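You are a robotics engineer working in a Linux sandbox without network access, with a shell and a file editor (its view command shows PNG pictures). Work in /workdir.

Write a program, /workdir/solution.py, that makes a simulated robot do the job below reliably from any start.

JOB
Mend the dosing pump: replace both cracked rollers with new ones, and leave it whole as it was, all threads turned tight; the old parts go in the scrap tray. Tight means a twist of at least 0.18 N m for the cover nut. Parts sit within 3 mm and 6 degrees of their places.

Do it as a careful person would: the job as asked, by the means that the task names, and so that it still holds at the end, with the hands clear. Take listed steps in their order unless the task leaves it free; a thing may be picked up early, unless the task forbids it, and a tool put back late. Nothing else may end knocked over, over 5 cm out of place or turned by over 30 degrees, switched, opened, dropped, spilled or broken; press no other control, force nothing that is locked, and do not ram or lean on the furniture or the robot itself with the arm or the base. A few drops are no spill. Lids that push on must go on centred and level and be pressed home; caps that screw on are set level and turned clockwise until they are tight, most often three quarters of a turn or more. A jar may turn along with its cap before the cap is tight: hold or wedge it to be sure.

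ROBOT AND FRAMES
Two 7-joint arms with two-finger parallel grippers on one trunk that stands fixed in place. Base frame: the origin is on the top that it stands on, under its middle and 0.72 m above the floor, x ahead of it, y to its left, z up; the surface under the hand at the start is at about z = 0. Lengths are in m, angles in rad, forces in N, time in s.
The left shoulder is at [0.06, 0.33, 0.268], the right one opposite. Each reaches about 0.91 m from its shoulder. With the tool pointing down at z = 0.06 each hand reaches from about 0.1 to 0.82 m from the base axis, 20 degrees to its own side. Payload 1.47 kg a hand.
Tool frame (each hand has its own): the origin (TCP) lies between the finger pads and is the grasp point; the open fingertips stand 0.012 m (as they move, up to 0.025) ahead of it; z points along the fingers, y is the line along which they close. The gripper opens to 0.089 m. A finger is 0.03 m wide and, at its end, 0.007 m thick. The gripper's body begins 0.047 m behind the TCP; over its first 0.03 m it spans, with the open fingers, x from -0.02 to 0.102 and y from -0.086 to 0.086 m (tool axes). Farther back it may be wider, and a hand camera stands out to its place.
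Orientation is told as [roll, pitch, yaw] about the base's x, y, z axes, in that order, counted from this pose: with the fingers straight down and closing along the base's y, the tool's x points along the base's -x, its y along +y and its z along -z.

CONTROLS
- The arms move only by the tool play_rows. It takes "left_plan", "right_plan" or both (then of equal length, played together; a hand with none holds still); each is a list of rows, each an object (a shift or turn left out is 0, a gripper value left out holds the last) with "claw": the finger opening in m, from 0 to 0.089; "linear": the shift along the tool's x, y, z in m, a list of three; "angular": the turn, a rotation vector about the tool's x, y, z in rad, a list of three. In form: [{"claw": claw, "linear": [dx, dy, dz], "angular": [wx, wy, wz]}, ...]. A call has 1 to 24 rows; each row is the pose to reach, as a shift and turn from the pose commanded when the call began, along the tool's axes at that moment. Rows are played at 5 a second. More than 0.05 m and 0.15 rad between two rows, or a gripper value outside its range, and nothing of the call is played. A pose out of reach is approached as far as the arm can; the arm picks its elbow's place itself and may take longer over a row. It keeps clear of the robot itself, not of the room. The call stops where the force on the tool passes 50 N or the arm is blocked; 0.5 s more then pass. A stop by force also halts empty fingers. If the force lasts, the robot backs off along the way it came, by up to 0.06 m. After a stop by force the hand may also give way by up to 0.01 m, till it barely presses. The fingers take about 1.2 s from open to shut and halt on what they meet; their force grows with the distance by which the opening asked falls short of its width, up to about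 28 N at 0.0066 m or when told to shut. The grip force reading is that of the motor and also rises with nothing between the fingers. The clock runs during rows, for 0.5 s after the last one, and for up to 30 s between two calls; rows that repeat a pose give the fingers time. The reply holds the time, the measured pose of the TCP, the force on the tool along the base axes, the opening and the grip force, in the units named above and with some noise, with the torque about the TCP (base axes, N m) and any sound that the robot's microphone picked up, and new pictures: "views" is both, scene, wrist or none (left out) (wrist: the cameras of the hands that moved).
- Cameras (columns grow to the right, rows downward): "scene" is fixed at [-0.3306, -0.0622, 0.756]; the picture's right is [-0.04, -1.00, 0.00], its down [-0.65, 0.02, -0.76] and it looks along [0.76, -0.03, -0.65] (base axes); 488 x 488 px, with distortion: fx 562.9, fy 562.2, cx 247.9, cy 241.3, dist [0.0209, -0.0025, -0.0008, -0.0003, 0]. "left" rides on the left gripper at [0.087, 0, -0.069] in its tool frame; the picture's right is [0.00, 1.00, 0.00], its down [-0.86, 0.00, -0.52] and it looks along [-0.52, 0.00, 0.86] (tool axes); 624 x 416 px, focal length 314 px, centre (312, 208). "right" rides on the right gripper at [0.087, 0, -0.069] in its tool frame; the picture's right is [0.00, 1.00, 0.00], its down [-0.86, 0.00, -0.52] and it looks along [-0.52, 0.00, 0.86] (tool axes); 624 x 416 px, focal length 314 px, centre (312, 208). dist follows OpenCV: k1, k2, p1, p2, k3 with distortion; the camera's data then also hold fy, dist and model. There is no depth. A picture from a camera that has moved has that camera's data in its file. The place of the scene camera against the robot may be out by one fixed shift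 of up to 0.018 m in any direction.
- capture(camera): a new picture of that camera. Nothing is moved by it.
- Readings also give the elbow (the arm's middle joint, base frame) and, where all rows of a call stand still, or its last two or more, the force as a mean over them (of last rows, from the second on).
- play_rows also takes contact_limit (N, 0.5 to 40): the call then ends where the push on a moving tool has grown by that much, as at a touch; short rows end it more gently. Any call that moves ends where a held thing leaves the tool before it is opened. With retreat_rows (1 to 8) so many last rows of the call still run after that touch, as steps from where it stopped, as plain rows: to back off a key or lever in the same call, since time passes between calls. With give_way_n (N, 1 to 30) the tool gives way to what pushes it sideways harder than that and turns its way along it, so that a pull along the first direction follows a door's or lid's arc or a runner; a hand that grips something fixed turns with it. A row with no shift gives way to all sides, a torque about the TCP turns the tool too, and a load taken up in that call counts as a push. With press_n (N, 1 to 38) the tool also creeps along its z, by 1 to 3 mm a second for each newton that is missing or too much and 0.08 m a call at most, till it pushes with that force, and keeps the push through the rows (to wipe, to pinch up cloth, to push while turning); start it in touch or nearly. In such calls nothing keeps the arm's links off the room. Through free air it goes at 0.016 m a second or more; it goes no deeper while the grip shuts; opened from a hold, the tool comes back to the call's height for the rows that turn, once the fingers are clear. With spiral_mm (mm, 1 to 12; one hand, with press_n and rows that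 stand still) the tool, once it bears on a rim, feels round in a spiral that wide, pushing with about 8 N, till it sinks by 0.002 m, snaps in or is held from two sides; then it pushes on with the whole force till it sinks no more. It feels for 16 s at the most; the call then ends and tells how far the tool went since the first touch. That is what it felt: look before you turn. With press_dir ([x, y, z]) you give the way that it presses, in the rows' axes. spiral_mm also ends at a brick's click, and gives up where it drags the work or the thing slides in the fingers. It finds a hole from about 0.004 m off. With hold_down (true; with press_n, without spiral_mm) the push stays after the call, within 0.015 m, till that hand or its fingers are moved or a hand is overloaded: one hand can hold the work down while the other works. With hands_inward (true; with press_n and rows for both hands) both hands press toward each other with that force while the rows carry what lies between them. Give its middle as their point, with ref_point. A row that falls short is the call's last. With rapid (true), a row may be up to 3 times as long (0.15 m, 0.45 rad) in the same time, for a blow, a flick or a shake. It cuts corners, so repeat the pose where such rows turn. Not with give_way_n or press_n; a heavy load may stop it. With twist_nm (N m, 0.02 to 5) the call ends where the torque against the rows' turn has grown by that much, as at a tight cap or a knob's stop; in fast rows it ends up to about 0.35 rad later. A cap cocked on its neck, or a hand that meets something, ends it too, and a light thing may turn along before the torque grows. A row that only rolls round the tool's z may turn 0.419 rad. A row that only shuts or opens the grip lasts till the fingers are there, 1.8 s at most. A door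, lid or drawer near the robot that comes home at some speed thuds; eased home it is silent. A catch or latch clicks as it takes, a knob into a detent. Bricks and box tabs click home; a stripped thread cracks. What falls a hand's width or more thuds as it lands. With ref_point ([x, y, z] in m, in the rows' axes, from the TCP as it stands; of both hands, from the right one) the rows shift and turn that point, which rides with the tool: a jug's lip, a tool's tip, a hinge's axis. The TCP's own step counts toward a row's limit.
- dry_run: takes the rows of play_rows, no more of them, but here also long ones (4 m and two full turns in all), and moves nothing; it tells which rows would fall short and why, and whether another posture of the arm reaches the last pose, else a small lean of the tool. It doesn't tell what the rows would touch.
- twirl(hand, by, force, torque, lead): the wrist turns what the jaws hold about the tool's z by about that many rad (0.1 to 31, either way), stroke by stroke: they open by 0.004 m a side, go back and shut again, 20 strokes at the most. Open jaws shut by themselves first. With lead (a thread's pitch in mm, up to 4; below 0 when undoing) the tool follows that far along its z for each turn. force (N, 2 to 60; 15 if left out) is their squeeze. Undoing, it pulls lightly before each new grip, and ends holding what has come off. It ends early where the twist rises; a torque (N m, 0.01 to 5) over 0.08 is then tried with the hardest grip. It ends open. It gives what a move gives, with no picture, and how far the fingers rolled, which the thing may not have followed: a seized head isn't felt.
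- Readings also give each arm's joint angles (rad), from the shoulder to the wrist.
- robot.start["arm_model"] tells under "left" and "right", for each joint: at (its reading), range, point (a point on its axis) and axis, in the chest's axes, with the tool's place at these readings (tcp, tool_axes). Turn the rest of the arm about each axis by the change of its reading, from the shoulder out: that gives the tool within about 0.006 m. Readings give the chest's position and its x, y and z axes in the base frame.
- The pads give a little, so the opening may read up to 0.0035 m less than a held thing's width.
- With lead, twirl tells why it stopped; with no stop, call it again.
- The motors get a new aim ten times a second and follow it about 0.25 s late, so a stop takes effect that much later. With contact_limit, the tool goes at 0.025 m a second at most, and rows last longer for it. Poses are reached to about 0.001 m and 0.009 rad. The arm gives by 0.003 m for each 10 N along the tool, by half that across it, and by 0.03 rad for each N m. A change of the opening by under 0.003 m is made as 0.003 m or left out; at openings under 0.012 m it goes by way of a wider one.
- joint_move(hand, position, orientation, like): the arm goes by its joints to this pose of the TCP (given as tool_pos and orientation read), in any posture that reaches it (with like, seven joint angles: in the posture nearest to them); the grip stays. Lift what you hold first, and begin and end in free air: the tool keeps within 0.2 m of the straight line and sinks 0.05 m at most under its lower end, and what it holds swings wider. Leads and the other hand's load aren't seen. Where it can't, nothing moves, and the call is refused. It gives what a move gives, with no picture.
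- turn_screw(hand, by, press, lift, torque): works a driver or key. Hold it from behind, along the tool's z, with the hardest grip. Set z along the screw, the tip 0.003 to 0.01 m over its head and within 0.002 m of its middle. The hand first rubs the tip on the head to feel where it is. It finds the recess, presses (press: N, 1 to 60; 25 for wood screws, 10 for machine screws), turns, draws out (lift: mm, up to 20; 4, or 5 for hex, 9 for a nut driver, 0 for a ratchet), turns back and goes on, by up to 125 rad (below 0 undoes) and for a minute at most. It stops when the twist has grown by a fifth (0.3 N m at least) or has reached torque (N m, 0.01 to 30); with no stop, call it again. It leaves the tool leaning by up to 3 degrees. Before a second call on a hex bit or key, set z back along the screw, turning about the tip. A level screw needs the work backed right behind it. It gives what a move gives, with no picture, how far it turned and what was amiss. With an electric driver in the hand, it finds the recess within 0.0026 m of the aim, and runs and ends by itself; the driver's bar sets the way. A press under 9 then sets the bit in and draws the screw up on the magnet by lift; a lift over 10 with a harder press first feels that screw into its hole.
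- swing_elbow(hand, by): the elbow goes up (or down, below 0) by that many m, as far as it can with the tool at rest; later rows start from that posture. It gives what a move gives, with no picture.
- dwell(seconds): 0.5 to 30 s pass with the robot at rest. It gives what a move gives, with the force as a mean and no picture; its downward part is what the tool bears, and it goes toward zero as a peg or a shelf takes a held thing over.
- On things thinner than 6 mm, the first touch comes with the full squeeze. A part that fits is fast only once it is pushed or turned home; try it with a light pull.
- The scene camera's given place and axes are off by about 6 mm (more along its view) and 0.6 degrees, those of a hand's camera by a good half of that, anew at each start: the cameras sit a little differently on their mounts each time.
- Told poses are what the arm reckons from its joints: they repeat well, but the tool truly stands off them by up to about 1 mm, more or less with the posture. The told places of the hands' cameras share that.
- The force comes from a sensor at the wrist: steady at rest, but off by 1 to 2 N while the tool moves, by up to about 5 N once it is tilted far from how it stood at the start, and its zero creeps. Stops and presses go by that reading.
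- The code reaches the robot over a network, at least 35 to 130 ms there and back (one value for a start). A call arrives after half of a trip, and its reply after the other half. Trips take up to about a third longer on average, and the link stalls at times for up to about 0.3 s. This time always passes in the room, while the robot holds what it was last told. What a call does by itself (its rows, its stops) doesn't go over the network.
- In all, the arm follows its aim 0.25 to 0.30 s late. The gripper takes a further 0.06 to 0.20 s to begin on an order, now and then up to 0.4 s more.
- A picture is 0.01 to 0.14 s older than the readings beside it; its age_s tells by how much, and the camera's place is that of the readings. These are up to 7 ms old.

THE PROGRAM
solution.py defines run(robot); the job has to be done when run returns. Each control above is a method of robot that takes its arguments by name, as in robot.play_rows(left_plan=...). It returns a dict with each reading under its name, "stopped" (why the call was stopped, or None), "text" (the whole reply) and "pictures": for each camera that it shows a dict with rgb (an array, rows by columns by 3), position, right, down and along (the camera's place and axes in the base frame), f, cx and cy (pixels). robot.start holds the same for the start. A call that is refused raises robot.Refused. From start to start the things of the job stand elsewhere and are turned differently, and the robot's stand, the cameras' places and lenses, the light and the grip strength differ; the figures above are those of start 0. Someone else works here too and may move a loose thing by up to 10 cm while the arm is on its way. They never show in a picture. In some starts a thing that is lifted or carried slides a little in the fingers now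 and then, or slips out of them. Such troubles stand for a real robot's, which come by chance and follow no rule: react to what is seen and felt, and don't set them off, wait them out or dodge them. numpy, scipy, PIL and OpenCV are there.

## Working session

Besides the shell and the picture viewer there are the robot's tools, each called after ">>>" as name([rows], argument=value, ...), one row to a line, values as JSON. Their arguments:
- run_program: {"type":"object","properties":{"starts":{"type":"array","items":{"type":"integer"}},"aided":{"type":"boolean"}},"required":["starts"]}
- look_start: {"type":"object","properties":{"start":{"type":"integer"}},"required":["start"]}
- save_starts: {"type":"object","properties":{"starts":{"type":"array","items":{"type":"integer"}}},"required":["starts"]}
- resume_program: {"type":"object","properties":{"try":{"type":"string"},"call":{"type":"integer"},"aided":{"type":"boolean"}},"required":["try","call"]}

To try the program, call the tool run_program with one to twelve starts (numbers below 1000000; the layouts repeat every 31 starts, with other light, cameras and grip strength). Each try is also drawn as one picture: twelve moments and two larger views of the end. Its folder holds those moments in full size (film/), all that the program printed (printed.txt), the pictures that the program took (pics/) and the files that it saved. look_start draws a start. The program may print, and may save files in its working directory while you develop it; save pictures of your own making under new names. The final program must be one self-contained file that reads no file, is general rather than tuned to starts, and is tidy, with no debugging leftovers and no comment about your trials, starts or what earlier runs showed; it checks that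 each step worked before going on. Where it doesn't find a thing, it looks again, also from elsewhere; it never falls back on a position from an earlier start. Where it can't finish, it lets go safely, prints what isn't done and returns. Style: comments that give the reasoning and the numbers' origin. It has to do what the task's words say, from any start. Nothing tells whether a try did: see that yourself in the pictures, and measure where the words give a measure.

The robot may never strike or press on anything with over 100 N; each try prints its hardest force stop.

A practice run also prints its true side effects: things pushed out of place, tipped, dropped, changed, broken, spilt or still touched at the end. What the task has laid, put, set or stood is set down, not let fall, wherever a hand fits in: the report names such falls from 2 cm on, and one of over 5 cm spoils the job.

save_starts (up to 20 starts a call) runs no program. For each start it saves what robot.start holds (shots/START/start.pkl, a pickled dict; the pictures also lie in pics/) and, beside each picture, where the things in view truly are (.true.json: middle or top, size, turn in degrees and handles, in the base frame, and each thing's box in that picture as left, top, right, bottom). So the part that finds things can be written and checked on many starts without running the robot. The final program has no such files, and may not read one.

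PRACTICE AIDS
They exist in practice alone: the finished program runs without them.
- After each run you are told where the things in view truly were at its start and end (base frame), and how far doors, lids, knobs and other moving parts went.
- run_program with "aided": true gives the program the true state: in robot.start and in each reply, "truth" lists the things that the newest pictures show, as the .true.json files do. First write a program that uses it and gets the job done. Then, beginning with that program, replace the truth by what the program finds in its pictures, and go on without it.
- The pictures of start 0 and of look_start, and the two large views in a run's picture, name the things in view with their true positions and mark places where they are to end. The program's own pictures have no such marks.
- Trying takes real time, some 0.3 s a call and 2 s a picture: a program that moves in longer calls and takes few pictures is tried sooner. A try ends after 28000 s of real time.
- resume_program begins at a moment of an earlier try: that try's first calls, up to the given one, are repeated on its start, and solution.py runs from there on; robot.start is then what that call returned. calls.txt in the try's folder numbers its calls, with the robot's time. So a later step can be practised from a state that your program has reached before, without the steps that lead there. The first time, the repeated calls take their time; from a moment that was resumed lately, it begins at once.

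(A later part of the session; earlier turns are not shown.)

>>> run_program(starts=[128,130,131,132,138,143,124,135,136,153,148,139], aided=true)

```text
start 128: the program ran to its end; ended at 708 s after 409 calls; force stops 0; side effects: none; picture: runs/023_start128/film.png
truly, at the start (base frame, m): pump tube middle [0.26, -0.15, 0.063], turned -90.0 degrees; roller middle [0.268, -0.286, 0.014], turned -110.0 degrees; roller middle [0.08, -0.035, 0.012], turned 158.0 degrees; rotor bar middle [0.272, -0.15, 0.082], turned -90.0 degrees; pump cover middle [0.262, -0.15, 0.088], turned -90.0 degrees; rotor cap middle [0.272, -0.15, 0.094], turned -90.0 degrees; cover nut middle [0.262, -0.088, 0.118], turned -90.0 degrees; cover nut middle [0.262, -0.212, 0.118], turned -90.0 degrees; cracked roller middle [0.272, -0.129, 0.065], turned -90.0 degrees; cracked roller middle [0.272, -0.171, 0.065], turned -90.0 degrees; scrap top [0.255, 0.24, 0.007], turned -90.0 degrees; leaflet middle [0.588, -0.045, 0.133], turned -101.0 degrees; scrap screen middle [0.348, -0.442, 0.017], turned 1.0 degrees; scrap tray middle [0.255, 0.24, 0.018], turned -90.0 degrees
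truly, at the end (base frame, m): pump tube middle [0.26, -0.15, 0.063], turned -90.0 degrees; roller middle [0.272, -0.17, 0.065], turned 113.0 degrees; roller middle [0.272, -0.13, 0.065], turned 58.0 degrees; rotor bar middle [0.272, -0.15, 0.082], turned -90.0 degrees; pump cover middle [0.262, -0.15, 0.088], turned -90.0 degrees; rotor cap middle [0.272, -0.15, 0.094], turned -122.0 degrees; cover nut middle [0.262, -0.088, 0.118], turned 151.0 degrees; cover nut middle [0.262, -0.212, 0.118], turned 10.0 degrees; cracked roller middle [0.278, 0.242, 0.019], turned -30.0 degrees; cracked roller middle [0.277, 0.212, 0.019], turned -90.0 degrees; scrap top [0.255, 0.24, 0.007], turned -90.0 degrees; scrap screen middle [0.348, -0.442, 0.017], turned 1.0 degrees; leaflet middle [0.588, -0.045, 0.133], turned -101.0 degrees; scrap screen middle [0.35, -0.603, 0.017], turned -1.0 degrees; rinse arm middle [0.257, -0.565, 0.014], turned -90.0 degrees; wash arm middle [0.193, -0.56, 0.016], turned -90.0 degrees
Trying again: the new roller does not go home
The pump is mended.
calls 409 dry 51 robot 708 s wall 491 s

start 130: the program ran to its end; ended at 670 s after 402 calls; force stops 0; side effects: none; picture: runs/023_start130/film.png
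truly, at the start (base frame, m): pump tube middle [0.361, -0.205, 0.063], turned -45.0 degrees; roller middle [0.151, -0.277, 0.012], turned -162.0 degrees; roller middle [0.184, -0.182, 0.012], turned 174.0 degrees; rotor bar middle [0.369, -0.197, 0.082], turned -45.0 degrees; pump cover middle [0.362, -0.204, 0.088], turned -45.0 degrees; rotor cap middle [0.369, -0.197, 0.094], turned -45.0 degrees; cover nut middle [0.318, -0.16, 0.118], turned -45.0 degrees; cover nut middle [0.406, -0.247, 0.118], turned -45.0 degrees; cracked roller middle [0.355, -0.182, 0.065], turned -45.0 degrees; cracked roller middle [0.384, -0.211, 0.065], turned -45.0 degrees; scrap top [0.256, -0.001, 0.007], turned 21.0 degrees; scrap tray middle [0.256, -0.001, 0.018], turned 21.0 degrees; leaflet middle [0.5, 0.107, 0.133], turned -36.0 degrees
truly, at the end (base frame, m): pump tube middle [0.361, -0.205, 0.063], turned -45.0 degrees; roller middle [0.383, -0.211, 0.065], turned 103.0 degrees; roller middle [0.355, -0.182, 0.065], turned 159.0 degrees; rotor bar middle [0.37, -0.197, 0.082], turned -45.0 degrees; pump cover middle [0.361, -0.204, 0.088], turned -45.0 degrees; rotor cap middle [0.369, -0.197, 0.094], turned 135.0 degrees; cover nut middle [0.318, -0.16, 0.118], turned 75.0 degrees; cover nut middle [0.406, -0.247, 0.118], turned -171.0 degrees; cracked roller middle [0.256, -0.003, 0.019], turned -60.0 degrees; cracked roller middle [0.241, 0.04, 0.019], turned -59.0 degrees; scrap top [0.256, -0.001, 0.007], turned 21.0 degrees; scrap screen middle [0.629, -0.349, 0.017], turned 46.0 degrees; scrap tray middle [0.256, -0.001, 0.018], turned 21.0 degrees; leaflet middle [0.5, 0.107, 0.133], turned -36.0 degrees
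The pump is mended.
calls 402 dry 53 robot 670 s wall 460 s

start 131: the program ran to its end; ended at 660 s after 392 calls; force stops 0; side effects: none; picture: runs/023_start131/film.png
truly, at the start (base frame, m): pump tube middle [0.26, -0.15, 0.063], turned -90.0 degrees; roller middle [0.14, -0.252, 0.012], turned -29.0 degrees; rotor bar middle [0.272, -0.15, 0.082], turned -90.0 degrees; pump cover middle [0.262, -0.15, 0.088], turned -90.0 degrees; rotor cap middle [0.272, -0.15, 0.094], turned -90.0 degrees; cover nut middle [0.262, -0.088, 0.118], turned -90.0 degrees; cover nut middle [0.262, -0.212, 0.118], turned -90.0 degrees; scrap top [0.182, 0.193, 0.007], turned 14.0 degrees; leaflet middle [0.577, -0.049, 0.133], turned -82.0 degrees; scrap screen middle [0.348, -0.442, 0.017], turned 1.0 degrees; scrap screen middle [0.35, -0.603, 0.017], turned -1.0 degrees; rinse arm middle [0.257, -0.565, 0.014], turned -90.0 degrees; wash arm middle [0.193, -0.56, 0.016], turned -90.0 degrees
truly, at the end (base frame, m): pump tube middle [0.26, -0.15, 0.063], turned -90.0 degrees; roller middle [0.272, -0.17, 0.065], turned -18.0 degrees; roller middle [0.272, -0.129, 0.065], turned 159.0 degrees; rotor bar middle [0.272, -0.15, 0.082], turned -90.0 degrees; pump cover middle [0.263, -0.15, 0.088], turned -90.0 degrees; rotor cap middle [0.272, -0.15, 0.094], turned -69.0 degrees; cover nut middle [0.262, -0.088, 0.118], turned 74.0 degrees; cover nut middle [0.262, -0.212, 0.118], turned -6.0 degrees; cracked roller middle [0.188, 0.181, 0.019], turned -91.0 degrees; cracked roller middle [0.218, 0.178, 0.019], turned 180.0 degrees; scrap top [0.182, 0.193, 0.007], turned 14.0 degrees; scrap screen middle [0.348, -0.442, 0.017], turned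 1.0 degrees; leaflet middle [0.577, -0.049, 0.133], turned -82.0 degrees; scrap screen middle [0.35, -0.603, 0.017], turned -1.0 degrees; rinse arm middle [0.257, -0.565, 0.014], turned -90.0 degrees; wash arm middle [0.193, -0.56, 0.016], turned -90.0 degrees
The pump is mended.
calls 392 dry 48 robot 660 s wall 456 s

start 132: the program ran to its end; ended at 676 s after 414 calls; force stops 0; side effects: none; picture: runs/023_start132/film.png
truly, at the start (base frame, m): pump tube middle [0.26, -0.15, 0.063], turned -90.0 degrees; roller middle [0.237, 0.023, 0.015], turned -152.0 degrees; rotor bar middle [0.272, -0.15, 0.082], turned -90.0 degrees; pump cover middle [0.262, -0.15, 0.088], turned -90.0 degrees; rotor cap middle [0.272, -0.15, 0.094], turned -90.0 degrees; cover nut middle [0.262, -0.088, 0.118], turned -90.0 degrees; cover nut middle [0.262, -0.212, 0.118], turned -90.0 degrees; cracked roller middle [0.272, -0.171, 0.065], turned -90.0 degrees; scrap top [0.255, 0.24, 0.007], turned -90.0 degrees; leaflet middle [0.607, -0.031, 0.133], turned -88.0 degrees; scrap screen middle [0.348, -0.442, 0.017], turned 1.0 degrees
truly, at the end (base frame, m): pump tube middle [0.26, -0.15, 0.063], turned -90.0 degrees; roller middle [0.272, -0.171, 0.065], turned 66.0 degrees; roller middle [0.272, -0.13, 0.065], turned 166.0 degrees; rotor bar middle [0.272, -0.15, 0.082], turned -90.0 degrees; pump cover middle [0.262, -0.15, 0.088], turned -90.0 degrees; rotor cap middle [0.272, -0.15, 0.094], turned -90.0 degrees; cover nut middle [0.262, -0.088, 0.118], turned 150.0 degrees; cover nut middle [0.262, -0.212, 0.118], turned 18.0 degrees; cracked roller middle [0.275, 0.24, 0.019], turned -30.0 degrees; cracked roller middle [0.275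, 0.21, 0.019], turned -90.0 degrees; scrap top [0.255, 0.24, 0.007], turned -90.0 degrees; scrap screen middle [0.348, -0.442, 0.017], turned 1.0 degrees; scrap screen middle [0.35, -0.603, 0.017], turned -1.0 degrees; rinse arm middle [0.257, -0.565, 0.014], turned -90.0 degrees; leaflet middle [0.607, -0.031, 0.133], turned -88.0 degrees; wash arm middle [0.193, -0.56, 0.016], turned -90.0 degrees
The pump is mended.
calls 414 dry 52 robot 676 s wall 456 s

start 138: the program ran to its end; ended at 716 s after 429 calls; force stops 1, the hardest at 50 N; side effects: none; picture: runs/023_start138/film.png
truly, at the start (base frame, m): pump tube middle [0.21, -0.2, 0.063], turned -90.0 degrees; roller middle [0.169, -0.309, 0.015], turned -89.0 degrees; roller middle [0.153, -0.013, 0.015], turned -16.0 degrees; rotor bar middle [0.222, -0.2, 0.082], turned -90.0 degrees; pump cover middle [0.212, -0.2, 0.088], turned -90.0 degrees; rotor cap middle [0.222, -0.2, 0.094], turned -90.0 degrees; cover nut middle [0.212, -0.138, 0.118], turned -90.0 degrees; cover nut middle [0.212, -0.262, 0.118], turned -90.0 degrees; cracked roller middle [0.222, -0.179, 0.065], turned -90.0 degrees; cracked roller middle [0.222, -0.221, 0.065], turned -90.0 degrees; leaflet middle [0.527, -0.065, 0.133], turned -81.0 degrees; scrap screen middle [0.298, -0.492, 0.017], turned 1.0 degrees
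truly, at the end (base frame, m): pump tube middle [0.21, -0.2, 0.063], turned -90.0 degrees; roller middle [0.222, -0.221, 0.065], turned -150.0 degrees; roller middle [0.222, -0.179, 0.065], turned -25.0 degrees; rotor bar middle [0.222, -0.2, 0.082], turned -90.0 degrees; pump cover middle [0.213, -0.199, 0.088], turned -90.0 degrees; rotor cap middle [0.222, -0.2, 0.094], turned -81.0 degrees; cover nut middle [0.212, -0.138, 0.118], turned 78.0 degrees; cover nut middle [0.212, -0.262, 0.118], turned -6.0 degrees; cracked roller middle [0.169, 0.114, 0.019], turned -60.0 degrees; cracked roller middle [0.179, 0.169, 0.019], turned -90.0 degrees; scrap top [0.176, 0.137, 0.007], turned -14.0 degrees; scrap screen middle [0.298, -0.492, 0.017], turned 1.0 degrees; leaflet middle [0.527, -0.065, 0.133], turned -81.0 degrees; scrap screen middle [0.3, -0.653, 0.017], turned -1.0 degrees; rinse arm middle [0.207, -0.615, 0.014], turned -90.0 degrees; wash arm middle [0.143, -0.61, 0.016], turned -90.0 degrees
Trying again: the left arm was stopped on its way
Trying again: something is in the way of the fingers at the new roller
Trying again: something is in the way of the fingers at the new roller
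Trying again: something is in the way of the fingers at the new roller
The pump is mended.
calls 429 dry 60 robot 716 s wall 487 s

start 143: the program ran to its end; ended at 692 s after 397 calls; force stops 0; side effects: none; picture: runs/023_start143/film.png
truly, at the start (base frame, m): pump tube middle [0.26, -0.15, 0.063], turned -90.0 degrees; roller middle [0.12, -0.227, 0.012], turned -90.0 degrees; roller middle [0.377, -0.114, 0.015], turned 139.0 degrees; rotor bar middle [0.272, -0.15, 0.082], turned -90.0 degrees; pump cover middle [0.262, -0.15, 0.088], turned -90.0 degrees; rotor cap middle [0.272, -0.15, 0.094], turned -90.0 degrees; cover nut middle [0.262, -0.088, 0.118], turned -90.0 degrees; cover nut middle [0.262, -0.212, 0.118], turned -90.0 degrees; cracked roller middle [0.272, -0.129, 0.065], turned -90.0 degrees; cracked roller middle [0.272, -0.171, 0.065], turned -90.0 degrees; leaflet middle [0.575, -0.048, 0.133], turned -74.0 degrees; scrap screen middle [0.348, -0.442, 0.017], turned 1.0 degrees; scrap screen middle [0.35, -0.603, 0.017], turned -1.0 degrees; rinse arm middle [0.257, -0.565, 0.014], turned -90.0 degrees; wash arm middle [0.193, -0.56, 0.016], turned -90.0 degrees
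truly, at the end (base frame, m): pump tube middle [0.26, -0.15, 0.063], turned -90.0 degrees; roller middle [0.272, -0.13, 0.065], turned 41.0 degrees; roller middle [0.272, -0.171, 0.065], turned 46.0 degrees; rotor bar middle [0.272, -0.15, 0.082], turned -90.0 degrees; pump cover middle [0.263, -0.149, 0.088], turned -90.0 degrees; rotor cap middle [0.272, -0.15, 0.094], turned -116.0 degrees; cover nut middle [0.262, -0.088, 0.118], turned 62.0 degrees; cover nut middle [0.262, -0.212, 0.118], turned -22.0 degrees; cracked roller middle [0.277, 0.241, 0.019], turned -30.0 degrees; cracked roller middle [0.276, 0.211, 0.019], turned -89.0 degrees; scrap top [0.255, 0.24, 0.007], turned -90.0 degrees; scrap screen middle [0.348, -0.442, 0.017], turned 1.0 degrees; leaflet middle [0.575, -0.048, 0.133], turned -74.0 degrees; scrap screen middle [0.35, -0.603, 0.017], turned -1.0 degrees; rinse arm middle [0.257, -0.565, 0.014], turned -90.0 degrees; wash arm middle [0.193, -0.56, 0.016], turned -90.0 degrees
The pump is mended.
calls 397 dry 45 robot 692 s wall 484 s

start 124: the program ran to its end; ended at 643 s after 381 calls; force stops 0; side effects: none; picture: runs/023_start124/film.png
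truly, at the start (base frame, m): pump tube middle [0.361, -0.205, 0.063], turned -45.0 degrees; roller middle [0.182, -0.208, 0.012], turned -163.0 degrees; roller middle [0.219, -0.136, 0.015], turned -68.0 degrees; rotor bar middle [0.369, -0.197, 0.082], turned -45.0 degrees; pump cover middle [0.362, -0.204, 0.088], turned -45.0 degrees; rotor cap middle [0.369, -0.197, 0.094], turned -45.0 degrees; cover nut middle [0.318, -0.16, 0.118], turned -45.0 degrees; cover nut middle [0.406, -0.247, 0.118], turned -45.0 degrees; cracked roller middle [0.355, -0.182, 0.065], turned -45.0 degrees; cracked roller middle [0.384, -0.211, 0.065], turned -45.0 degrees; scrap top [0.245, -0.001, 0.007], turned 23.0 degrees; leaflet middle [0.49, 0.145, 0.133], turned -53.0 degrees; wash arm middle [0.603, -0.542, 0.016], turned -45.0 degrees; scrap tray middle [0.245, -0.001, 0.018], turned 23.0 degrees; rinse arm middle [0.652, -0.501, 0.014], turned -45.0 degrees; scrap screen middle [0.629, -0.349, 0.017], turned 46.0 degrees
truly, at the end (base frame, m): pump tube middle [0.362, -0.204, 0.063], turned -45.0 degrees; roller middle [0.384, -0.211, 0.065], turned -168.0 degrees; roller middle [0.355, -0.182, 0.065], turned -54.0 degrees; rotor bar middle [0.369, -0.196, 0.082], turned -45.0 degrees; pump cover middle [0.363, -0.204, 0.088], turned -45.0 degrees; rotor cap middle [0.369, -0.197, 0.094], turned 144.0 degrees; cover nut middle [0.318, -0.16, 0.118], turned 103.0 degrees; cover nut middle [0.406, -0.247, 0.118], turned 47.0 degrees; cracked roller middle [0.243, -0.001, 0.019], turned -60.0 degrees; cracked roller middle [0.226, 0.04, 0.019], turned -60.0 degrees; scrap top [0.245, -0.001, 0.007], turned 23.0 degrees; scrap screen middle [0.629, -0.349, 0.017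], turned 46.0 degrees; scrap tray middle [0.245, -0.001, 0.018], turned 23.0 degrees; leaflet middle [0.49, 0.145, 0.133], turned -53.0 degrees
The pump is mended.
calls 381 dry 50 robot 643 s wall 438 s

start 135: the program ran to its end; ended at 304 s after 190 calls; force stops 0; side effects: none; picture: runs/023_start135/film.png
truly, at the start (base frame, m): pump tube middle [0.26, -0.25, 0.063], turned -90.0 degrees; roller middle [0.333, -0.108, 0.015], turned 141.0 degrees; roller middle [0.377, -0.197, 0.015], turned -63.0 degrees; rotor bar middle [0.272, -0.25, 0.082], turned -90.0 degrees; pump cover middle [0.262, -0.25, 0.088], turned -90.0 degrees; rotor cap middle [0.272, -0.25, 0.094], turned -90.0 degrees; cover nut middle [0.262, -0.188, 0.118], turned -90.0 degrees; cover nut middle [0.262, -0.312, 0.118], turned -90.0 degrees; cracked roller middle [0.272, -0.229, 0.065], turned -90.0 degrees; cracked roller middle [0.272, -0.271, 0.065], turned -90.0 degrees; scrap top [0.162, -0.064, 0.007], turned 90.0 degrees; scrap screen middle [0.348, -0.542, 0.017], turned 1.0 degrees; scrap screen middle [0.35, -0.703, 0.017], turned -1.0 degrees; leaflet middle [0.544, -0.031, 0.133], turned -87.0 degrees; scrap tray middle [0.161, -0.064, 0.018], turned 90.0 degrees
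truly, at the end (base frame, m): pump tube middle [0.26, -0.25, 0.063], turned -90.0 degrees; roller middle [0.333, -0.108, 0.015], turned 141.0 degrees; roller middle [0.377, -0.197, 0.015], turned -63.0 degrees; rotor bar middle [0.272, -0.25, 0.082], turned -90.0 degrees; pump cover middle [0.262, -0.25, 0.088], turned -90.0 degrees; rotor cap middle [0.272, -0.25, 0.094], turned -90.0 degrees; cover nut middle [0.115, -0.18, 0.009], turned 160.0 degrees; cover nut middle [0.041, -0.161, 0.009], turned 64.0 degrees; cracked roller middle [0.272, -0.229, 0.065], turned -90.0 degrees; cracked roller middle [0.272, -0.271, 0.065], turned -90.0 degrees; scrap top [0.162, -0.064, 0.007], turned 90.0 degrees; leaflet middle [0.544, -0.031, 0.133], turned -87.0 degrees; scrap tray middle [0.161, -0.064, 0.018], turned 90.0 degrees; scrap screen middle [0.348, -0.542, 0.017], turned 1.0 degrees; scrap screen middle [0.35, -0.703, 0.017], turned -1.0 degrees; rinse arm middle [0.257, -0.665, 0.014], turned -90.0 degrees
Trying again: the cover slipped out of the fingers
Trying again: the cover is not to be seen
Trying again: the cover is not to be seen
Trying again: the cover is not to be seen
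Stopped: the cover is not to be seen
Not done: remove cover, remove rotor cap, remove rotor bar, remove cracked roller, remove cracked roller, fit new roller, fit new roller, fit rotor bar, fit rotor cap, fi
calls 190 dry 43 robot 304 s wall 201 s

start 136: the program ran to its end; ended at 684 s after 391 calls; force stops 0; side effects: none; picture: runs/023_start136/film.png
truly, at the start (base frame, m): pump tube middle [0.21, -0.2, 0.063], turned -90.0 degrees; roller middle [0.358, -0.171, 0.015], turned 77.0 degrees; rotor bar middle [0.222, -0.2, 0.082], turned -90.0 degrees; pump cover middle [0.212, -0.2, 0.088], turned -90.0 degrees; rotor cap middle [0.222, -0.2, 0.094], turned -90.0 degrees; cover nut middle [0.212, -0.138, 0.118], turned -90.0 degrees; cover nut middle [0.212, -0.262, 0.118], turned -90.0 degrees; cracked roller middle [0.222, -0.179, 0.065], turned -90.0 degrees; cracked roller middle [0.222, -0.221, 0.065], turned -90.0 degrees; scrap top [0.146, 0.055, 0.007], turned 86.0 degrees; leaflet middle [0.536, -0.01, 0.133], turned -90.0 degrees; rinse arm middle [0.207, -0.615, 0.014], turned -90.0 degrees; wash arm middle [0.143, -0.61, 0.016], turned -90.0 degrees; scrap screen middle [0.3, -0.653, 0.017], turned -1.0 degrees; scrap tray middle [0.146, 0.055, 0.018], turned 86.0 degrees
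truly, at the end (base frame, m): pump tube middle [0.211, -0.2, 0.063], turned -90.0 degrees; roller middle [0.222, -0.22, 0.065], turned 137.0 degrees; roller middle [0.222, -0.18, 0.065], turned 42.0 degrees; rotor bar middle [0.222, -0.2, 0.082], turned -90.0 degrees; pump cover middle [0.212, -0.201, 0.088], turned -90.0 degrees; rotor cap middle [0.222, -0.2, 0.094], turned 160.0 degrees; cover nut middle [0.212, -0.138, 0.118], turned 76.0 degrees; cover nut middle [0.212, -0.262, 0.118], turned 167.0 degrees; cracked roller middle [0.146, 0.055, 0.019], turned -91.0 degrees; cracked roller middle [0.148, 0.085, 0.019], turned -91.0 degrees; scrap top [0.146, 0.055, 0.007], turned 86.0 degrees; scrap screen middle [0.298, -0.492, 0.017], turned 1.0 degrees; scrap screen middle [0.3, -0.653, 0.017], turned -1.0 degrees; scrap tray middle [0.146, 0.055, 0.018], turned 86.0 degrees; rinse arm middle [0.207, -0.615, 0.014], turned -90.0 degrees; wash arm middle [0.143, -0.61, 0.016], turned -90.0 degrees
The pump is mended.
calls 391 dry 49 robot 684 s wall 477 s

start 153: the program ran to its end; ended at 821 s after 567 calls; force stops 0; side effects: none; picture: runs/023_start153/film.png
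truly, at the start (base frame, m): pump tube middle [0.16, -0.15, 0.063], turned -90.0 degrees; roller middle [0.057, -0.056, 0.012], turned -180.0 degrees; roller middle [0.011, 0.109, 0.012], turned -95.0 degrees; rotor bar middle [0.172, -0.15, 0.082], turned -90.0 degrees; pump cover middle [0.162, -0.15, 0.088], turned -90.0 degrees; cover nut middle [0.162, -0.088, 0.118], turned -90.0 degrees; cover nut middle [0.162, -0.212, 0.118], turned -90.0 degrees; scrap top [0.145, 0.169, 0.007], turned -52.0 degrees; leaflet middle [0.49, 0.017, 0.133], turned -97.0 degrees; scrap screen middle [0.248, -0.442, 0.017], turned 1.0 degrees; scrap screen middle [0.25, -0.603, 0.017], turned -1.0 degrees; leaflet middle [0.459, -0.87, 0.133], turned -90.0 degrees
truly, at the end (base frame, m): pump tube middle [0.16, -0.15, 0.063], turned -90.0 degrees; roller middle [0.172, -0.129, 0.065], turned 101.0 degrees; roller middle [0.172, -0.171, 0.065], turned -135.0 degrees; rotor bar middle [0.172, -0.15, 0.082], turned -90.0 degrees; pump cover middle [0.162, -0.149, 0.088], turned -90.0 degrees; rotor cap middle [0.172, -0.15, 0.094], turned -58.0 degrees; cover nut middle [0.162, -0.088, 0.118], turned 7.0 degrees; cover nut middle [0.162, -0.212, 0.118], turned -83.0 degrees; cracked roller middle [0.126, 0.164, 0.019], turned -90.0 degrees; cracked roller middle [0.144, 0.131, 0.019], turned -60.0 degrees; scrap top [0.145, 0.169, 0.007], turned -52.0 degrees; scrap screen middle [0.248, -0.442, 0.017], turned 1.0 degrees; scrap screen middle [0.25, -0.603, 0.017], turned -1.0 degrees; leaflet middle [0.49, 0.017, 0.133], turned -97.0 degrees; rinse arm middle [0.157, -0.565, 0.014], turned -90.0 degrees; wash arm middle [0.093, -0.56, 0.016], turned -90.0 degrees
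Trying again: the left arm has no way there
Trying again: the left arm has no way there
Trying again: the left arm cannot get to [ 0.171 -0.15   0.135]
Trying again: the left arm cannot get to [ 0.171 -0.15   0.135]
The pump is mended.
calls 567 dry 127 robot 821 s wall 639 s

start 148: the program ran to its end; ended at 648 s after 370 calls; force stops 0; side effects: none; picture: runs/023_start148/film.png
truly, at the start (base frame, m): pump tube middle [0.26, -0.15, 0.063], turned -90.0 degrees; roller middle [0.146, 0.014, 0.012], turned -93.0 degrees; roller middle [0.092, -0.183, 0.012], turned 39.0 degrees; rotor bar middle [0.272, -0.15, 0.082], turned -90.0 degrees; pump cover middle [0.262, -0.15, 0.088], turned -90.0 degrees; rotor cap middle [0.272, -0.15, 0.094], turned -90.0 degrees; cover nut middle [0.262, -0.088, 0.118], turned -90.0 degrees; cover nut middle [0.262, -0.212, 0.118], turned -90.0 degrees; cracked roller middle [0.272, -0.129, 0.065], turned -90.0 degrees; cracked roller middle [0.272, -0.171, 0.065], turned -90.0 degrees; scrap top [0.255, 0.24, 0.007], turned -90.0 degrees; scrap screen middle [0.348, -0.442, 0.017], turned 1.0 degrees; leaflet middle [0.59, 0.048, 0.133], turned -91.0 degrees; scrap tray middle [0.255, 0.24, 0.018], turned -90.0 degrees
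truly, at the end (base frame, m): pump tube middle [0.26, -0.15, 0.063], turned -90.0 degrees; roller middle [0.272, -0.129, 0.065], turned 117.0 degrees; roller middle [0.272, -0.17, 0.065], turned -32.0 degrees; rotor bar middle [0.272, -0.15, 0.082], turned -90.0 degrees; pump cover middle [0.262, -0.149, 0.088], turned -90.0 degrees; rotor cap middle [0.272, -0.15, 0.094], turned -90.0 degrees; cover nut middle [0.262, -0.088, 0.118], turned 115.0 degrees; cover nut middle [0.262, -0.212, 0.118], turned 29.0 degrees; cracked roller middle [0.278, 0.242, 0.019], turned -31.0 degrees; cracked roller middle [0.278, 0.211, 0.019], turned -90.0 degrees; scrap top [0.255, 0.24, 0.007], turned -90.0 degrees; scrap screen middle [0.348, -0.442, 0.017], turned 1.0 degrees; scrap screen middle [0.35, -0.603, 0.017], turned -1.0 degrees; rinse arm middle [0.257, -0.565, 0.014], turned -90.0 degrees; wash arm middle [0.193, -0.56, 0.016], turned -90.0 degrees
The pump is mended.
calls 370 dry 43 robot 648 s wall 458 s

start 139: the program ran to its end; ended at 658 s after 385 calls; force stops 0; side effects: none; picture: runs/023_start139/film.png
truly, at the start (base frame, m): pump tube middle [0.21, -0.2, 0.063], turned -90.0 degrees; roller middle [0.168, -0.025, 0.015], turned 166.0 degrees; roller middle [0.044, -0.169, 0.012], turned -150.0 degrees; rotor bar middle [0.222, -0.2, 0.082], turned -90.0 degrees; pump cover middle [0.212, -0.2, 0.088], turned -90.0 degrees; rotor cap middle [0.222, -0.2, 0.094], turned -90.0 degrees; cover nut middle [0.212, -0.138, 0.118], turned -90.0 degrees; cover nut middle [0.212, -0.262, 0.118], turned -90.0 degrees; cracked roller middle [0.222, -0.179, 0.065], turned -90.0 degrees; scrap top [0.153, 0.138, 0.007], turned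 85.0 degrees; leaflet middle [0.549, -0.106, 0.133], turned -95.0 degrees; scrap screen middle [0.298, -0.492, 0.017], turned 1.0 degrees; scrap screen middle [0.3, -0.653, 0.017], turned -1.0 degrees; scrap tray middle [0.153, 0.138, 0.018], turned 85.0 degrees; wash arm middle [0.143, -0.61, 0.016], turned -90.0 degrees
truly, at the end (base frame, m): pump tube middle [0.21, -0.2, 0.063], turned -90.0 degrees; roller middle [0.222, -0.18, 0.065], turned 75.0 degrees; roller middle [0.222, -0.221, 0.065], turned 161.0 degrees; rotor bar middle [0.222, -0.2, 0.082], turned -90.0 degrees; pump cover middle [0.212, -0.201, 0.088], turned -90.0 degrees; rotor cap middle [0.222, -0.2, 0.094], turned -90.0 degrees; cover nut middle [0.212, -0.138, 0.118], turned 34.0 degrees; cover nut middle [0.212, -0.262, 0.118], turned 94.0 degrees; cracked roller middle [0.174, 0.136, 0.019], turned -60.0 degrees; cracked roller middle [0.126, 0.109, 0.019], turned -90.0 degrees; scrap top [0.153, 0.138, 0.007], turned 85.0 degrees; scrap screen middle [0.298, -0.492, 0.017], turned 1.0 degrees; leaflet middle [0.549, -0.106, 0.133], turned -95.0 degrees; scrap screen middle [0.3, -0.653, 0.017], turned -1.0 degrees; rinse arm middle [0.207, -0.615, 0.014], turned -90.0 degrees; wash arm middle [0.143, -0.61, 0.016], turned -90.0 degrees
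The pump is mended.
calls 385 dry 45 robot 658 s wall 457 s
```

```bash
cd /workdir; grep -n -B14 -A25 "slipped" runs/023_start135/log.txt | cut -c1-330 | head -70
```

```text
51-[101 207s]   free_spots -> [([375.0, -145.0], 0), ([280.0, -110.0], 0), ([300.0, -135.0], 0)]
52-[102 207s]   dry 9 : row 4, 5, 6, 7, 8, 9 (row 4: the arm would meet the other arm; short by 0.049 m and 0.105 rad; another posture of the arm reaches the last pose)
53-[103 207s]   dry 9 : row 4, 5, 6, 7, 8, 9 (row 4: the arm would meet the other arm; short by 0.04 m and 0.14 rad; another posture of the arm reaches the last pose)
54-[104 207s]   dry 9 : row 4, 5, 6, 7, 8, 9 (row 4: the arm would meet the other arm; short by 0.042 m and 0.192 rad; another posture of the arm reaches the last pose)
55-[105 207s]   dry 9 : row 4, 5, 6, 7, 8, 9 (row 4: the arm would meet the other arm; short by 0.048 m and 0.297 rad; another posture of the arm reaches the last pose)
56-[106 207s]   dry 10 : row 4 (row 4: the arm would meet the other arm; short by 0.003 m and 0.017 rad; another posture of the arm reaches the last pose)
57-[108 213s]   approach -> ([40.0, -160.0, 28.0], 140, 0.0, 'q', [1.4, 0.3, 0.2, 2.2, -0.1, 0.6, 1.0])
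58-[109 215s]    play_rows {'contact_limit': 3} stopped in row 6 (left hand): the force on the tool changed by as much as w [] p [41.2, -160.4, 27.7] F [0.2, -0.4, 0.2] w 0.0256
59-[109 215s]   lower -> (4.9, 'F', [0.2, -0.4, 0.2])
60-[111 218s] take_out cover
61-[113 221s]   approach -> ([262.0, -251.0, 137.0], 180, 0.0, 'q', [1.2, 0.5, 0.0, 1.4, -0.0, 1.2, 1.2])
62-[114 224s]   lower -> (-0.4, 'F', [-0.1, -0.2, -0.1])
63-[115 225s]   close_on -> ([0.1, 0.0, 11.8], 'err [-0.2, -0.5, 0.0] tilt 0 dyaw -0', 0.0119)
64-[116 228s]    play_rows {'contact_limit': 25} stopped in row 10 (left hand): the held thing left the tool; the commanded pose is now the measured one [] p [261.8, -250.7, 182.8] F [-0.1, -0.5, -0.4] w 0.0
65:[116 228s]  FAIL take_out the cover slipped out of the fingers
66:Trying again: the cover slipped out of the fingers
67-[116 228s] search cover
68-[119 234s]   approach -> ([262.0, -251.0, 260.0], 0, 0.45, 'q', [0.8, 0.8, 0.5, 0.9, 0.1, 1.7, -1.9])
69-[120 234s]   pic {"p": [0.2621, -0.2511, 0.2607], "o": [0.0, 0.452, -0.002], "w": 0.04}
70-[120 234s]   recognise -> (False, [261.8, -250.7, 74.0], 'err [-0.2, -0.7, -51.0] tilt 0 dyaw -0')
71-[122 237s]   approach -> ([262.0, -101.0, 360.0], 0, 0.45, 'q', [0.5, 0.2, 0.6, 1.4, 0.3, 1.7, -2.1])
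72-[123 237s]   pic {"p": [0.2616, -0.1007, 0.3607], "o": [0.003, 0.454, 0.0], "w": 0.04}
73-[123 237s]   recognise -> (False, [261.8, -250.7, 74.0], 'err [-0.2, -0.7, -51.0] tilt 0 dyaw -0')
74-[125 240s]   approach -> ([238.0, -227.0, 360.0], 0, 0.45, 'q', [0.8, 0.7, 0.6, 0.7, 0.1, 1.9, -1.8])
75-[126 240s]   pic {"p": [0.238, -0.2273, 0.3596], "o": [0.002, 0.452, 0.002], "w": 0.04}
76-[126 240s]   recognise -> (False, [261.8, -250.7, 74.0], 'err [-0.2, -0.7, -51.0] tilt 0 dyaw -0')
77-[128 243s]   approach -> ([262.0, 99.0, 360.0], 0, 0.45, 'q', [0.3, -0.3, 0.3, 2.0, 0.3, 1.9, -2.6])
78-[129 243s]   pic {"p": [0.2616, 0.1004, 0.3607], "o": [-0.002, 0.452, 0.001], "w": 0.04}
79-[129 243s]   recognise -> (False, [261.8, -250.7, 74.0], 'err [-0.2, -0.7, -51.0] tilt 0 dyaw -0')
80-[131 246s]   approach -> ([230.0, -100.0, 360.0], 0, 0.45, 'q', [0.5, 0.2, 0.6, 1.5, 0.3, 1.7, -2.1])
81-[132 246s]   pic {"p": [0.23, -0.1005, 0.3597], "o": [0.002, 0.454, 0.002], "w": 0.04}
82-[132 246s]   recognise -> (False, [261.8, -250.7, 74.0], 'err [-0.2, -0.7, -51.0] tilt 0 dyaw -0')
83-[134 248s]   approach -> ([382.0, -101.0, 360.0], 0, 0.45, 'q', [0.5, 0.6, 0.5, 0.8, 0.1, 2.0, -2.1])
84-[135 248s]   pic {"p": [0.3819, -0.1014, 0.3605], "o": [0.0, 0.454, 0.0], "w": 0.04}
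85-[135 248s]   recognise -> (False, [261.8, -250.7, 74.0], 'err [-0.2, -0.7, -51.0] tilt 0 dyaw -0')
86-[135 248s]  FAIL search the cover is not to be seen
87-Trying again: the cover is not to be seen
88-[135 248s] search cover
89-[137 252s]   approach -> ([262.0, -251.0, 260.0], 0, 0.45, 'q', [0.8, 0.8, 0.5, 0.9, 0.1, 1.7, -1.9])
90-[138 252s]   pic {"p": [0.2623, -0.2502, 0.2595], "o": [0.002, 0.447, 0.0], "w": 0.04}
91-[138 252s]   recognise -> (False, [261.8, -250.7, 74.0], 'err [-0.2, -0.7, -51.0] tilt 0 dyaw -0')
```

View /workdir/runs/023_start135/film.png

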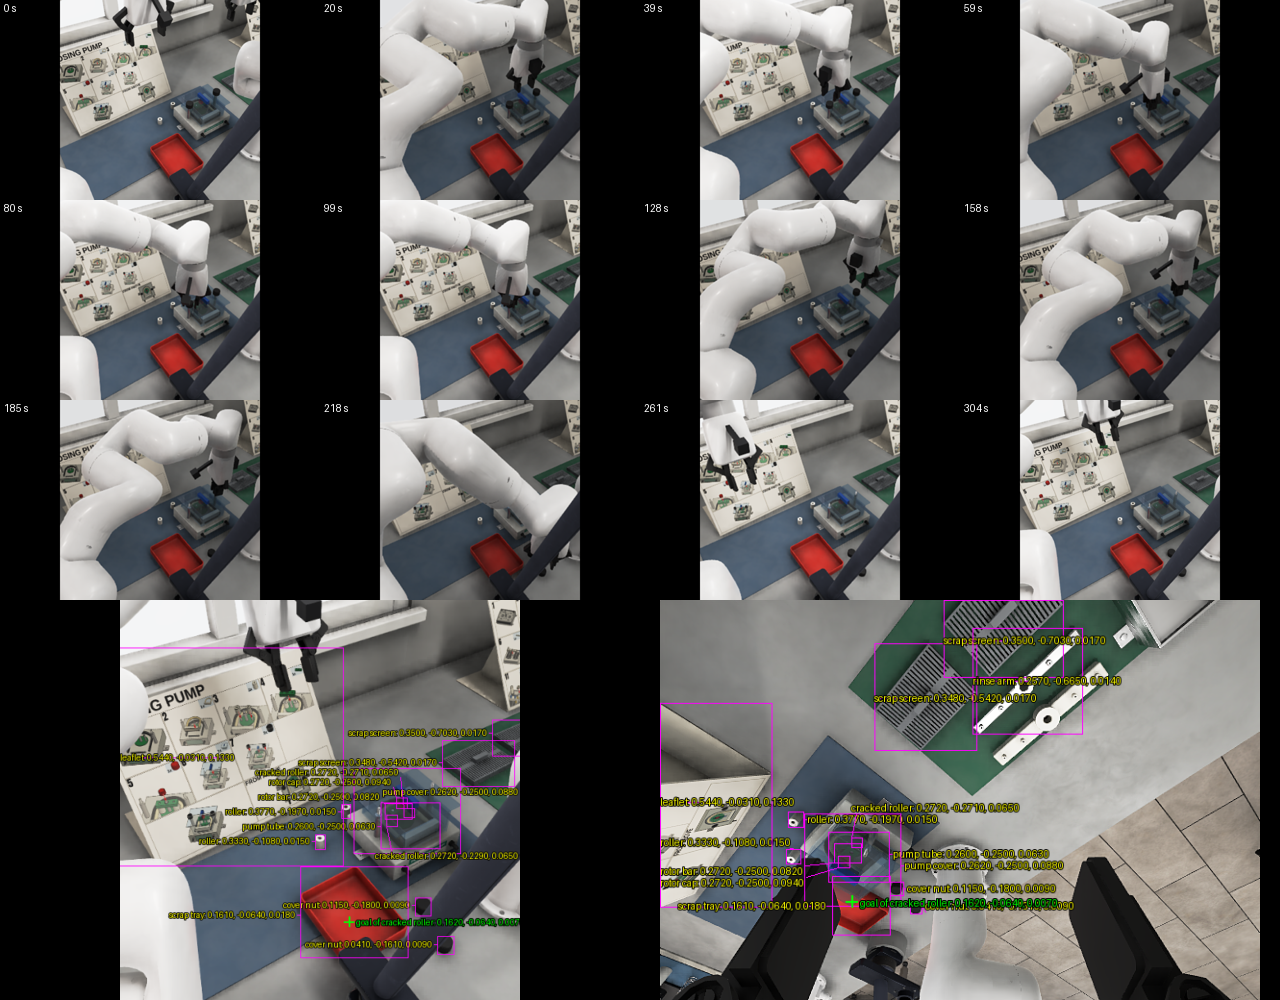

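```bash
cd /workdir; grep -n -B14 -A45 "stopped on its way" runs/023_start138/log.txt | cut -c1-300 | head -75
```

```text
110-[168 319s]   lower -> (-0.2, 'F', [0.2, 0.1, 0.3])
111-[169 319s]   pic {"p": [0.1526, -0.0117, 0.0393], "o": [-0.002, -0.003, 1.745], "w": 0.0359}
112-[169 319s]   seen shows [-0.9, 1.2, 0.0] 0.96 err [-0.8, 1.1, -0.0] tilt 0 dyaw -74
113-[170 320s]   close_on -> ([0.2, 0.0, 12.5], 'err [-0.8, 1.1, -0.0] tilt 0 dyaw -74', 0.0179)
114-[171 321s] put_in new roller
115-[173 325s]   approach -> ([220.0, -178.0, 89.0], 90, 0.0, 'q', [0.7, 0.4, 0.6, 1.9, -0.3, 0.9, -0.1])
116-[174 325s]   pic {"p": [0.2208, -0.1781, 0.1307], "o": [-0.002, 0.0, 1.575], "w": 0.0179}
117-[174 325s]   seen check_grip [-0.2, 1.9, 0.0] 1.0 err [-1.2, 0.7, -0.8] tilt 2 dyaw -65
118-[175 328s]    play_rows {'contact_limit': 4} stopped in row 9 (left hand): the force on the tool changed by as much as w [] p [221.0, -178.2, 89.5] F [0.1, 0.0, 0.9] w 0.0179
119-[175 328s]   lower -> (2.0, 'F', [0.1, 0.0, 0.9])
120-[178 330s]   pic {"p": [0.2214, -0.1777, 0.1345], "o": [-0.002, 0.0, 1.575], "w": 0.0308}
121-[178 330s]   seen shows [0.7, 0.6, 0.0] 0.78 err [-1.6, 0.5, 0.0] tilt 0 dyaw -65
122-[178 330s] pick_up new roller
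123-[180 336s]    play_rows {} stopped in row 18 (left hand): the force on the tool passed its limit at 50 N (the readings are from after the stop); the commanded pose is now the measured one [] p [188.0, -313.4, 87.5] F [-0.1, -0.5, 1.8] w 0.0269
124:[180 336s]  FAIL pick_up the left arm was stopped on its way
125:Trying again: the left arm was stopped on its way
126-[180 336s] pick_up new roller
127-[182 339s]   approach -> ([174.0, -312.0, 38.0], 170, -0.35, 'q', [1.1, 1.0, 0.4, 1.0, 0.0, 1.3, 1.1])
128-[183 339s]   pic {"p": [0.1912, -0.316, 0.086], "o": [0.0, -0.346, 2.969], "w": 0.0273}
129-[183 339s]   recognise -> (True, [167.8, -308.1, 27.0], 'err [-1.2, 0.9, -0.0] tilt 0 dyaw -1')
130-[185 341s]    play_rows {'contact_limit': 4} stopped in row 2 (left hand): the force on the tool changed by as much as w [] p [190.9, -315.3, 84.4] F [-0.1, -1.0, 0.3] w 0.0269
131-[186 342s]    play_rows {'contact_limit': 6} stopped in row 3 (left hand): the force on the tool changed by as much as w [] p [191.2, -316.5, 84.5] F [0.0, -0.5, 0.6] w 0.0269
132-[186 342s]   lower -> (49.2, 'F', [0.0, -0.5, 0.6])
133-[187 344s]  FAIL pick_up something is in the way of the fingers at the new roller
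134-Trying again: something is in the way of the fingers at the new roller
135-[187 344s] pick_up new roller
136-[189 347s]   approach -> ([182.0, -313.0, 38.0], 160, -0.35, 'q', [1.1, 1.1, 0.4, 0.7, -0.0, 1.5, 1.0])
137-[190 347s]   pic {"p": [0.1972, -0.3189, 0.0815], "o": [0.005, -0.353, 2.791], "w": 0.0269}
138-[190 347s]   recognise -> (True, [168.5, -308.3, 27.0], 'err [-0.5, 0.7, -0.0] tilt 0 dyaw -1')
139-[192 350s]    play_rows {'contact_limit': 4} stopped in row 5 (left hand): the force on the tool changed by as much as w [] p [189.7, -315.4, 54.7] F [1.9, -0.7, -1.1] w 0.0269
140-[193 351s]    play_rows {'contact_limit': 6} stopped in row 3 (left hand): the force on the tool changed by as much as w [] p [189.8, -315.3, 53.9] F [2.2, -1.1, -0.9] w 0.0269
141-[193 351s]   lower -> (17.3, 'F', [2.2, -1.1, -0.9])
142-[194 352s]  FAIL pick_up something is in the way of the fingers at the new roller
143-Trying again: something is in the way of the fingers at the new roller
144-[194 352s] pick_up new roller
145-[196 356s]   approach -> ([183.0, -314.0, 38.0], 160, -0.35, 'q', [1.1, 1.1, 0.3, 0.8, -0.0, 1.5, 1.0])
146-[197 356s]   pic {"p": [0.1977, -0.3188, 0.0804], "o": [0.002, -0.346, 2.798], "w": 0.0269}
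147-[197 356s]   recognise -> (True, [167.1, -308.1, 27.0], 'err [-1.9, 0.9, -0.0] tilt 0 dyaw -1')
148-[199 358s]    play_rows {'contact_limit': 4} stopped in row 3 (left hand): the force on the tool changed by as much as w [] p [190.2, -316.1, 62.7] F [1.5, -0.3, 0.0] w 0.0269
149-[200 360s]    play_rows {'contact_limit': 6} stopped in row 3 (left hand): the force on the tool changed by as much as w [] p [189.8, -316.5, 62.1] F [1.5, -0.8, -0.1] w 0.0269
150-[200 360s]   lower -> (25.6, 'F', [1.5, -0.8, -0.1])
151-[201 361s]  FAIL pick_up something is in the way of the fingers at the new roller
152-Trying again: something is in the way of the fingers at the new roller
153-[201 361s] pick_up new roller
154-[201 361s]  FAIL pick_up the left arm has no way there
155-[201 361s] fetch new roller
156-[201 361s] park
157-[203 369s]   park -> ('left', [328.3, 598.2, 430.2], [0.415, -0.501, -0.827, 1.724, -0.372, 1.758, 1.339])
158-[204 373s]    joint_move [-0.754, -0.276, -0.024, 1.745, -0.009, 1.672, 0.007]
159-[204 373s] search new roller
160-[206 378s]   approach -> ([338.0, -294.0, 260.0], 29, 0.45, 'q', [-1.2, -0.8, 1.1, 2.2, 0.4, 1.7, 2.2])
161-[207 378s]   pic {"p": [0.3376, -0.294, 0.2614], "o": [0.005, 0.448, 0.499], "w": 0.0398}
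162-[207 378s]   recognise -> (True, [174.6, -306.3, 27.0], 'err [5.6, 2.7, 0.0] tilt 0 dyaw -1')
163-[207 378s] pick_up new roller
164-[208 380s]    swing_elbow [-0.356, -0.347, 0.511, 2.229, 0.002, 1.634, 2.738]
165-[208 380s]    swing_elbow {'hand': 'right', 'by': 0.15} None ['right hand out of reach, approached as far as the arm can: row 1'] p [337.9, -294.4, 261.4] F [-0.3, -0.4, 0.2] w 0.0398
166-[211 391s]   approach -> ([187.0, -321.0, 36.0], -50, 0.5, 'q', [0.7, -1.7, -1.4, 2.9, -1.0, 1.8, -1.7])
167-[212 391s]   pic {"p": [0.1994, -0.3378, 0.0765], "o": [-0.005, 0.506, -0.873], "w": 0.0355}
168-[212 391s]   recognise -> (True, [172.8, -310.1, 27.0], 'err [3.8, -1.1, -0.0] tilt 0 dyaw -1')
169-[214 394s]   lower -> (-0.3, 'F', [-0.3, -0.3, 0.6])
170-[215 394s]   pic {"p": [0.1848, -0.3246, 0.0362], "o": [-0.006, 0.503, -0.873], "w": 0.0355}
```

```bash
cd /workdir; grep -n -B22 -A22 "FAIL put_in" runs/023_start128/log.txt | cut -c1-260 | head -60
```

```text
133-[189 355s]   pic {"p": [0.2717, -0.1302, 0.1311], "o": [-0.005, 0.002, 1.571], "w": 0.018}
134-[189 355s]   seen check_grip [0.0, 0.8, 0.0] 1.0 err [-0.2, 0.0, 0.2] tilt 0 dyaw 32
135-[190 357s]   lower -> (1.9, 'F', [-0.7, 1.2, 2.4])
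136-[193 360s]   pic {"p": [0.2724, -0.13, 0.1334], "o": [-0.004, 0.003, 1.573], "w": 0.0307}
137-[193 360s]   seen shows [0.1, -0.1, 0.0] 0.82 err [0.3, 0.4, 0.0] tilt 0 dyaw 32
138-[193 360s] pick_up new roller
139-[196 367s]   approach -> ([269.0, -289.0, 37.0], -120, 0.0, 'q', [1.5, 0.8, -0.4, 1.3, 0.3, 1.1, 2.1])
140-[197 367s]   pic {"p": [0.2695, -0.2893, 0.0814], "o": [-0.002, -0.004, -2.096], "w": 0.036}
141-[197 367s]   recognise -> (True, [268.9, -287.6, 27.0], 'err [0.9, -1.6, -1.0] tilt 14 dyaw 20')
142-[199 370s]   lower -> (0.2, 'F', [-0.5, 0.4, -0.4])
143-[200 370s]   pic {"p": [0.2685, -0.2875, 0.0397], "o": [-0.002, -0.004, -2.096], "w": 0.036}
144-[200 370s]   seen shows [0.1, -0.7, 0.0] 0.61 err [0.9, -1.6, -1.0] tilt 14 dyaw 20
145-[201 371s]   close_on -> ([0.6, 0.0, 13.5], 'err [0.9, -1.6, -1.0] tilt 14 dyaw 20', 0.0175)
146-[202 372s] put_in new roller
147-[205 379s]   approach -> ([272.0, -170.0, 90.0], 90, 0.0, 'q', [1.2, 0.3, -0.1, 1.9, 0.0, 0.9, -0.4])
148-[206 379s]   pic {"p": [0.2727, -0.1702, 0.1319], "o": [-0.002, -0.003, 1.575], "w": 0.0175}
149-[206 379s]   seen check_grip [0.1, 1.8, 0.0] 0.67 err [-0.3, 0.3, -0.6] tilt 14 dyaw -14
150-[207 380s]    play_rows {'contact_limit': 4} stopped in row 3 (left hand): the force on the tool changed by as much as w [] p [272.8, -170.4, 125.1] F [-0.5, 0.2, 0.0] w 0.0175
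151-[208 382s]    play_rows {'contact_limit': 6} stopped in row 3 (left hand): the force on the tool changed by as much as w [] p [272.8, -170.3, 124.9] F [-0.3, 0.1, -0.1] w 0.0175
152-[208 382s]   lower -> (36.4, 'F', [-0.3, 0.1, -0.1])
153-[209 387s]    play_rows {'press_n': 6, 'spiral_mm': 4} stopped in row 5 (left hand): it sank and bears again, or is held from two sides; the commanded pose is now the measured one [] p [271.4, -168.7, 115.1] F [0.7, 0.1, 0.1] w 0.0175
154-[210 394s]    play_rows {'press_n': 6, 'spiral_mm': 4} stopped in row 5 (left hand): it sank and bears again, or is held from two sides; the commanded pose is now the measured one [] p [271.9, -169.9, 110.1] F [0.5, -0.9, 0.5] w 0.0175
155:[211 396s]  FAIL put_in the new roller does not go home
156-Trying again: the new roller does not go home
157-[211 396s] lay_aside new roller
158-[211 396s]   free_spots -> [([380.0, -100.0], 0), ([310.0, -40.0], 0), ([215.0, -40.0], 0)]
159-[213 399s]   approach -> ([310.0, -39.0, 37.0], 100, 0.0, 'q', [1.0, 0.2, -0.1, 2.3, 0.0, 0.6, -0.4])
160-[214 401s]    play_rows {'contact_limit': 3} stopped in row 6 (left hand): the force on the tool changed by as much as w [] p [310.0, -39.8, 41.9] F [-0.3, 0.0, 0.2] w 0.0173
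161-[214 401s]   lower -> (9.4, 'F', [-0.3, 0.0, 0.2])
162-[216 403s] pick_up new roller
163-[218 405s]   approach -> ([310.0, -40.0, 41.0], 90, 0.0, 'q', [1.1, 0.2, -0.1, 2.3, 0.0, 0.7, -0.6])
164-[219 405s]   pic {"p": [0.3098, -0.0408, 0.0858], "o": [-0.002, -0.008, 1.574], "w": 0.0355}
165-[219 405s]   recognise -> (True, [310.5, -40.8, 27.0], 'err [0.5, 0.2, -0.0] tilt 0 dyaw 16')
166-[221 408s]   lower -> (-0.4, 'F', [-0.6, 0.4, -0.4])
167-[222 408s]   pic {"p": [0.3108, -0.0406, 0.0391], "o": [0.005, -0.003, 1.574], "w": 0.0355}
168-[222 408s]   seen shows [-0.4, -0.1, 0.0] 0.98 err [0.5, 0.2, -0.0] tilt 0 dyaw 16
169-[223 410s]   close_on -> ([0.2, 0.0, 12.0], 'err [0.5, 0.2, -0.0] tilt 0 dyaw 16', 0.018)
170-[224 411s] put_in new roller
171-[226 414s]   approach -> ([272.0, -170.0, 89.0], 90, 0.0, 'q', [1.2, 0.4, -0.0, 1.9, 0.0, 0.9, -0.4])
172-[227 414s]   pic {"p": [0.2722, -0.171, 0.1295], "o": [-0.005, -0.003, 1.574], "w": 0.018}
173-[227 414s]   seen check_grip [0.0, 1.0, 0.0] 0.88 err [0.3, -0.2, -0.5] tilt 1 dyaw 16
174-[228 417s]    play_rows {'contact_limit': 4} stopped in row 9 (left hand): the force on the tool changed by as much as w [] p [272.3, -170.6, 89.0] F [-0.4, -0.1, 0.2] w 0.018
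175-[228 417s]   lower -> (2.0, 'F', [-0.4, -0.1, 0.2])
176-[231 420s]   pic {"p": [0.2723, -0.1702, 0.1344], "o": [0.001, 0.003, 1.575], "w": 0.0307}
177-[231 420s]   seen shows [0.3, 0.3, 0.0] 0.91 err [0.4, -0.6, 0.0] tilt 0 dyaw -23
```

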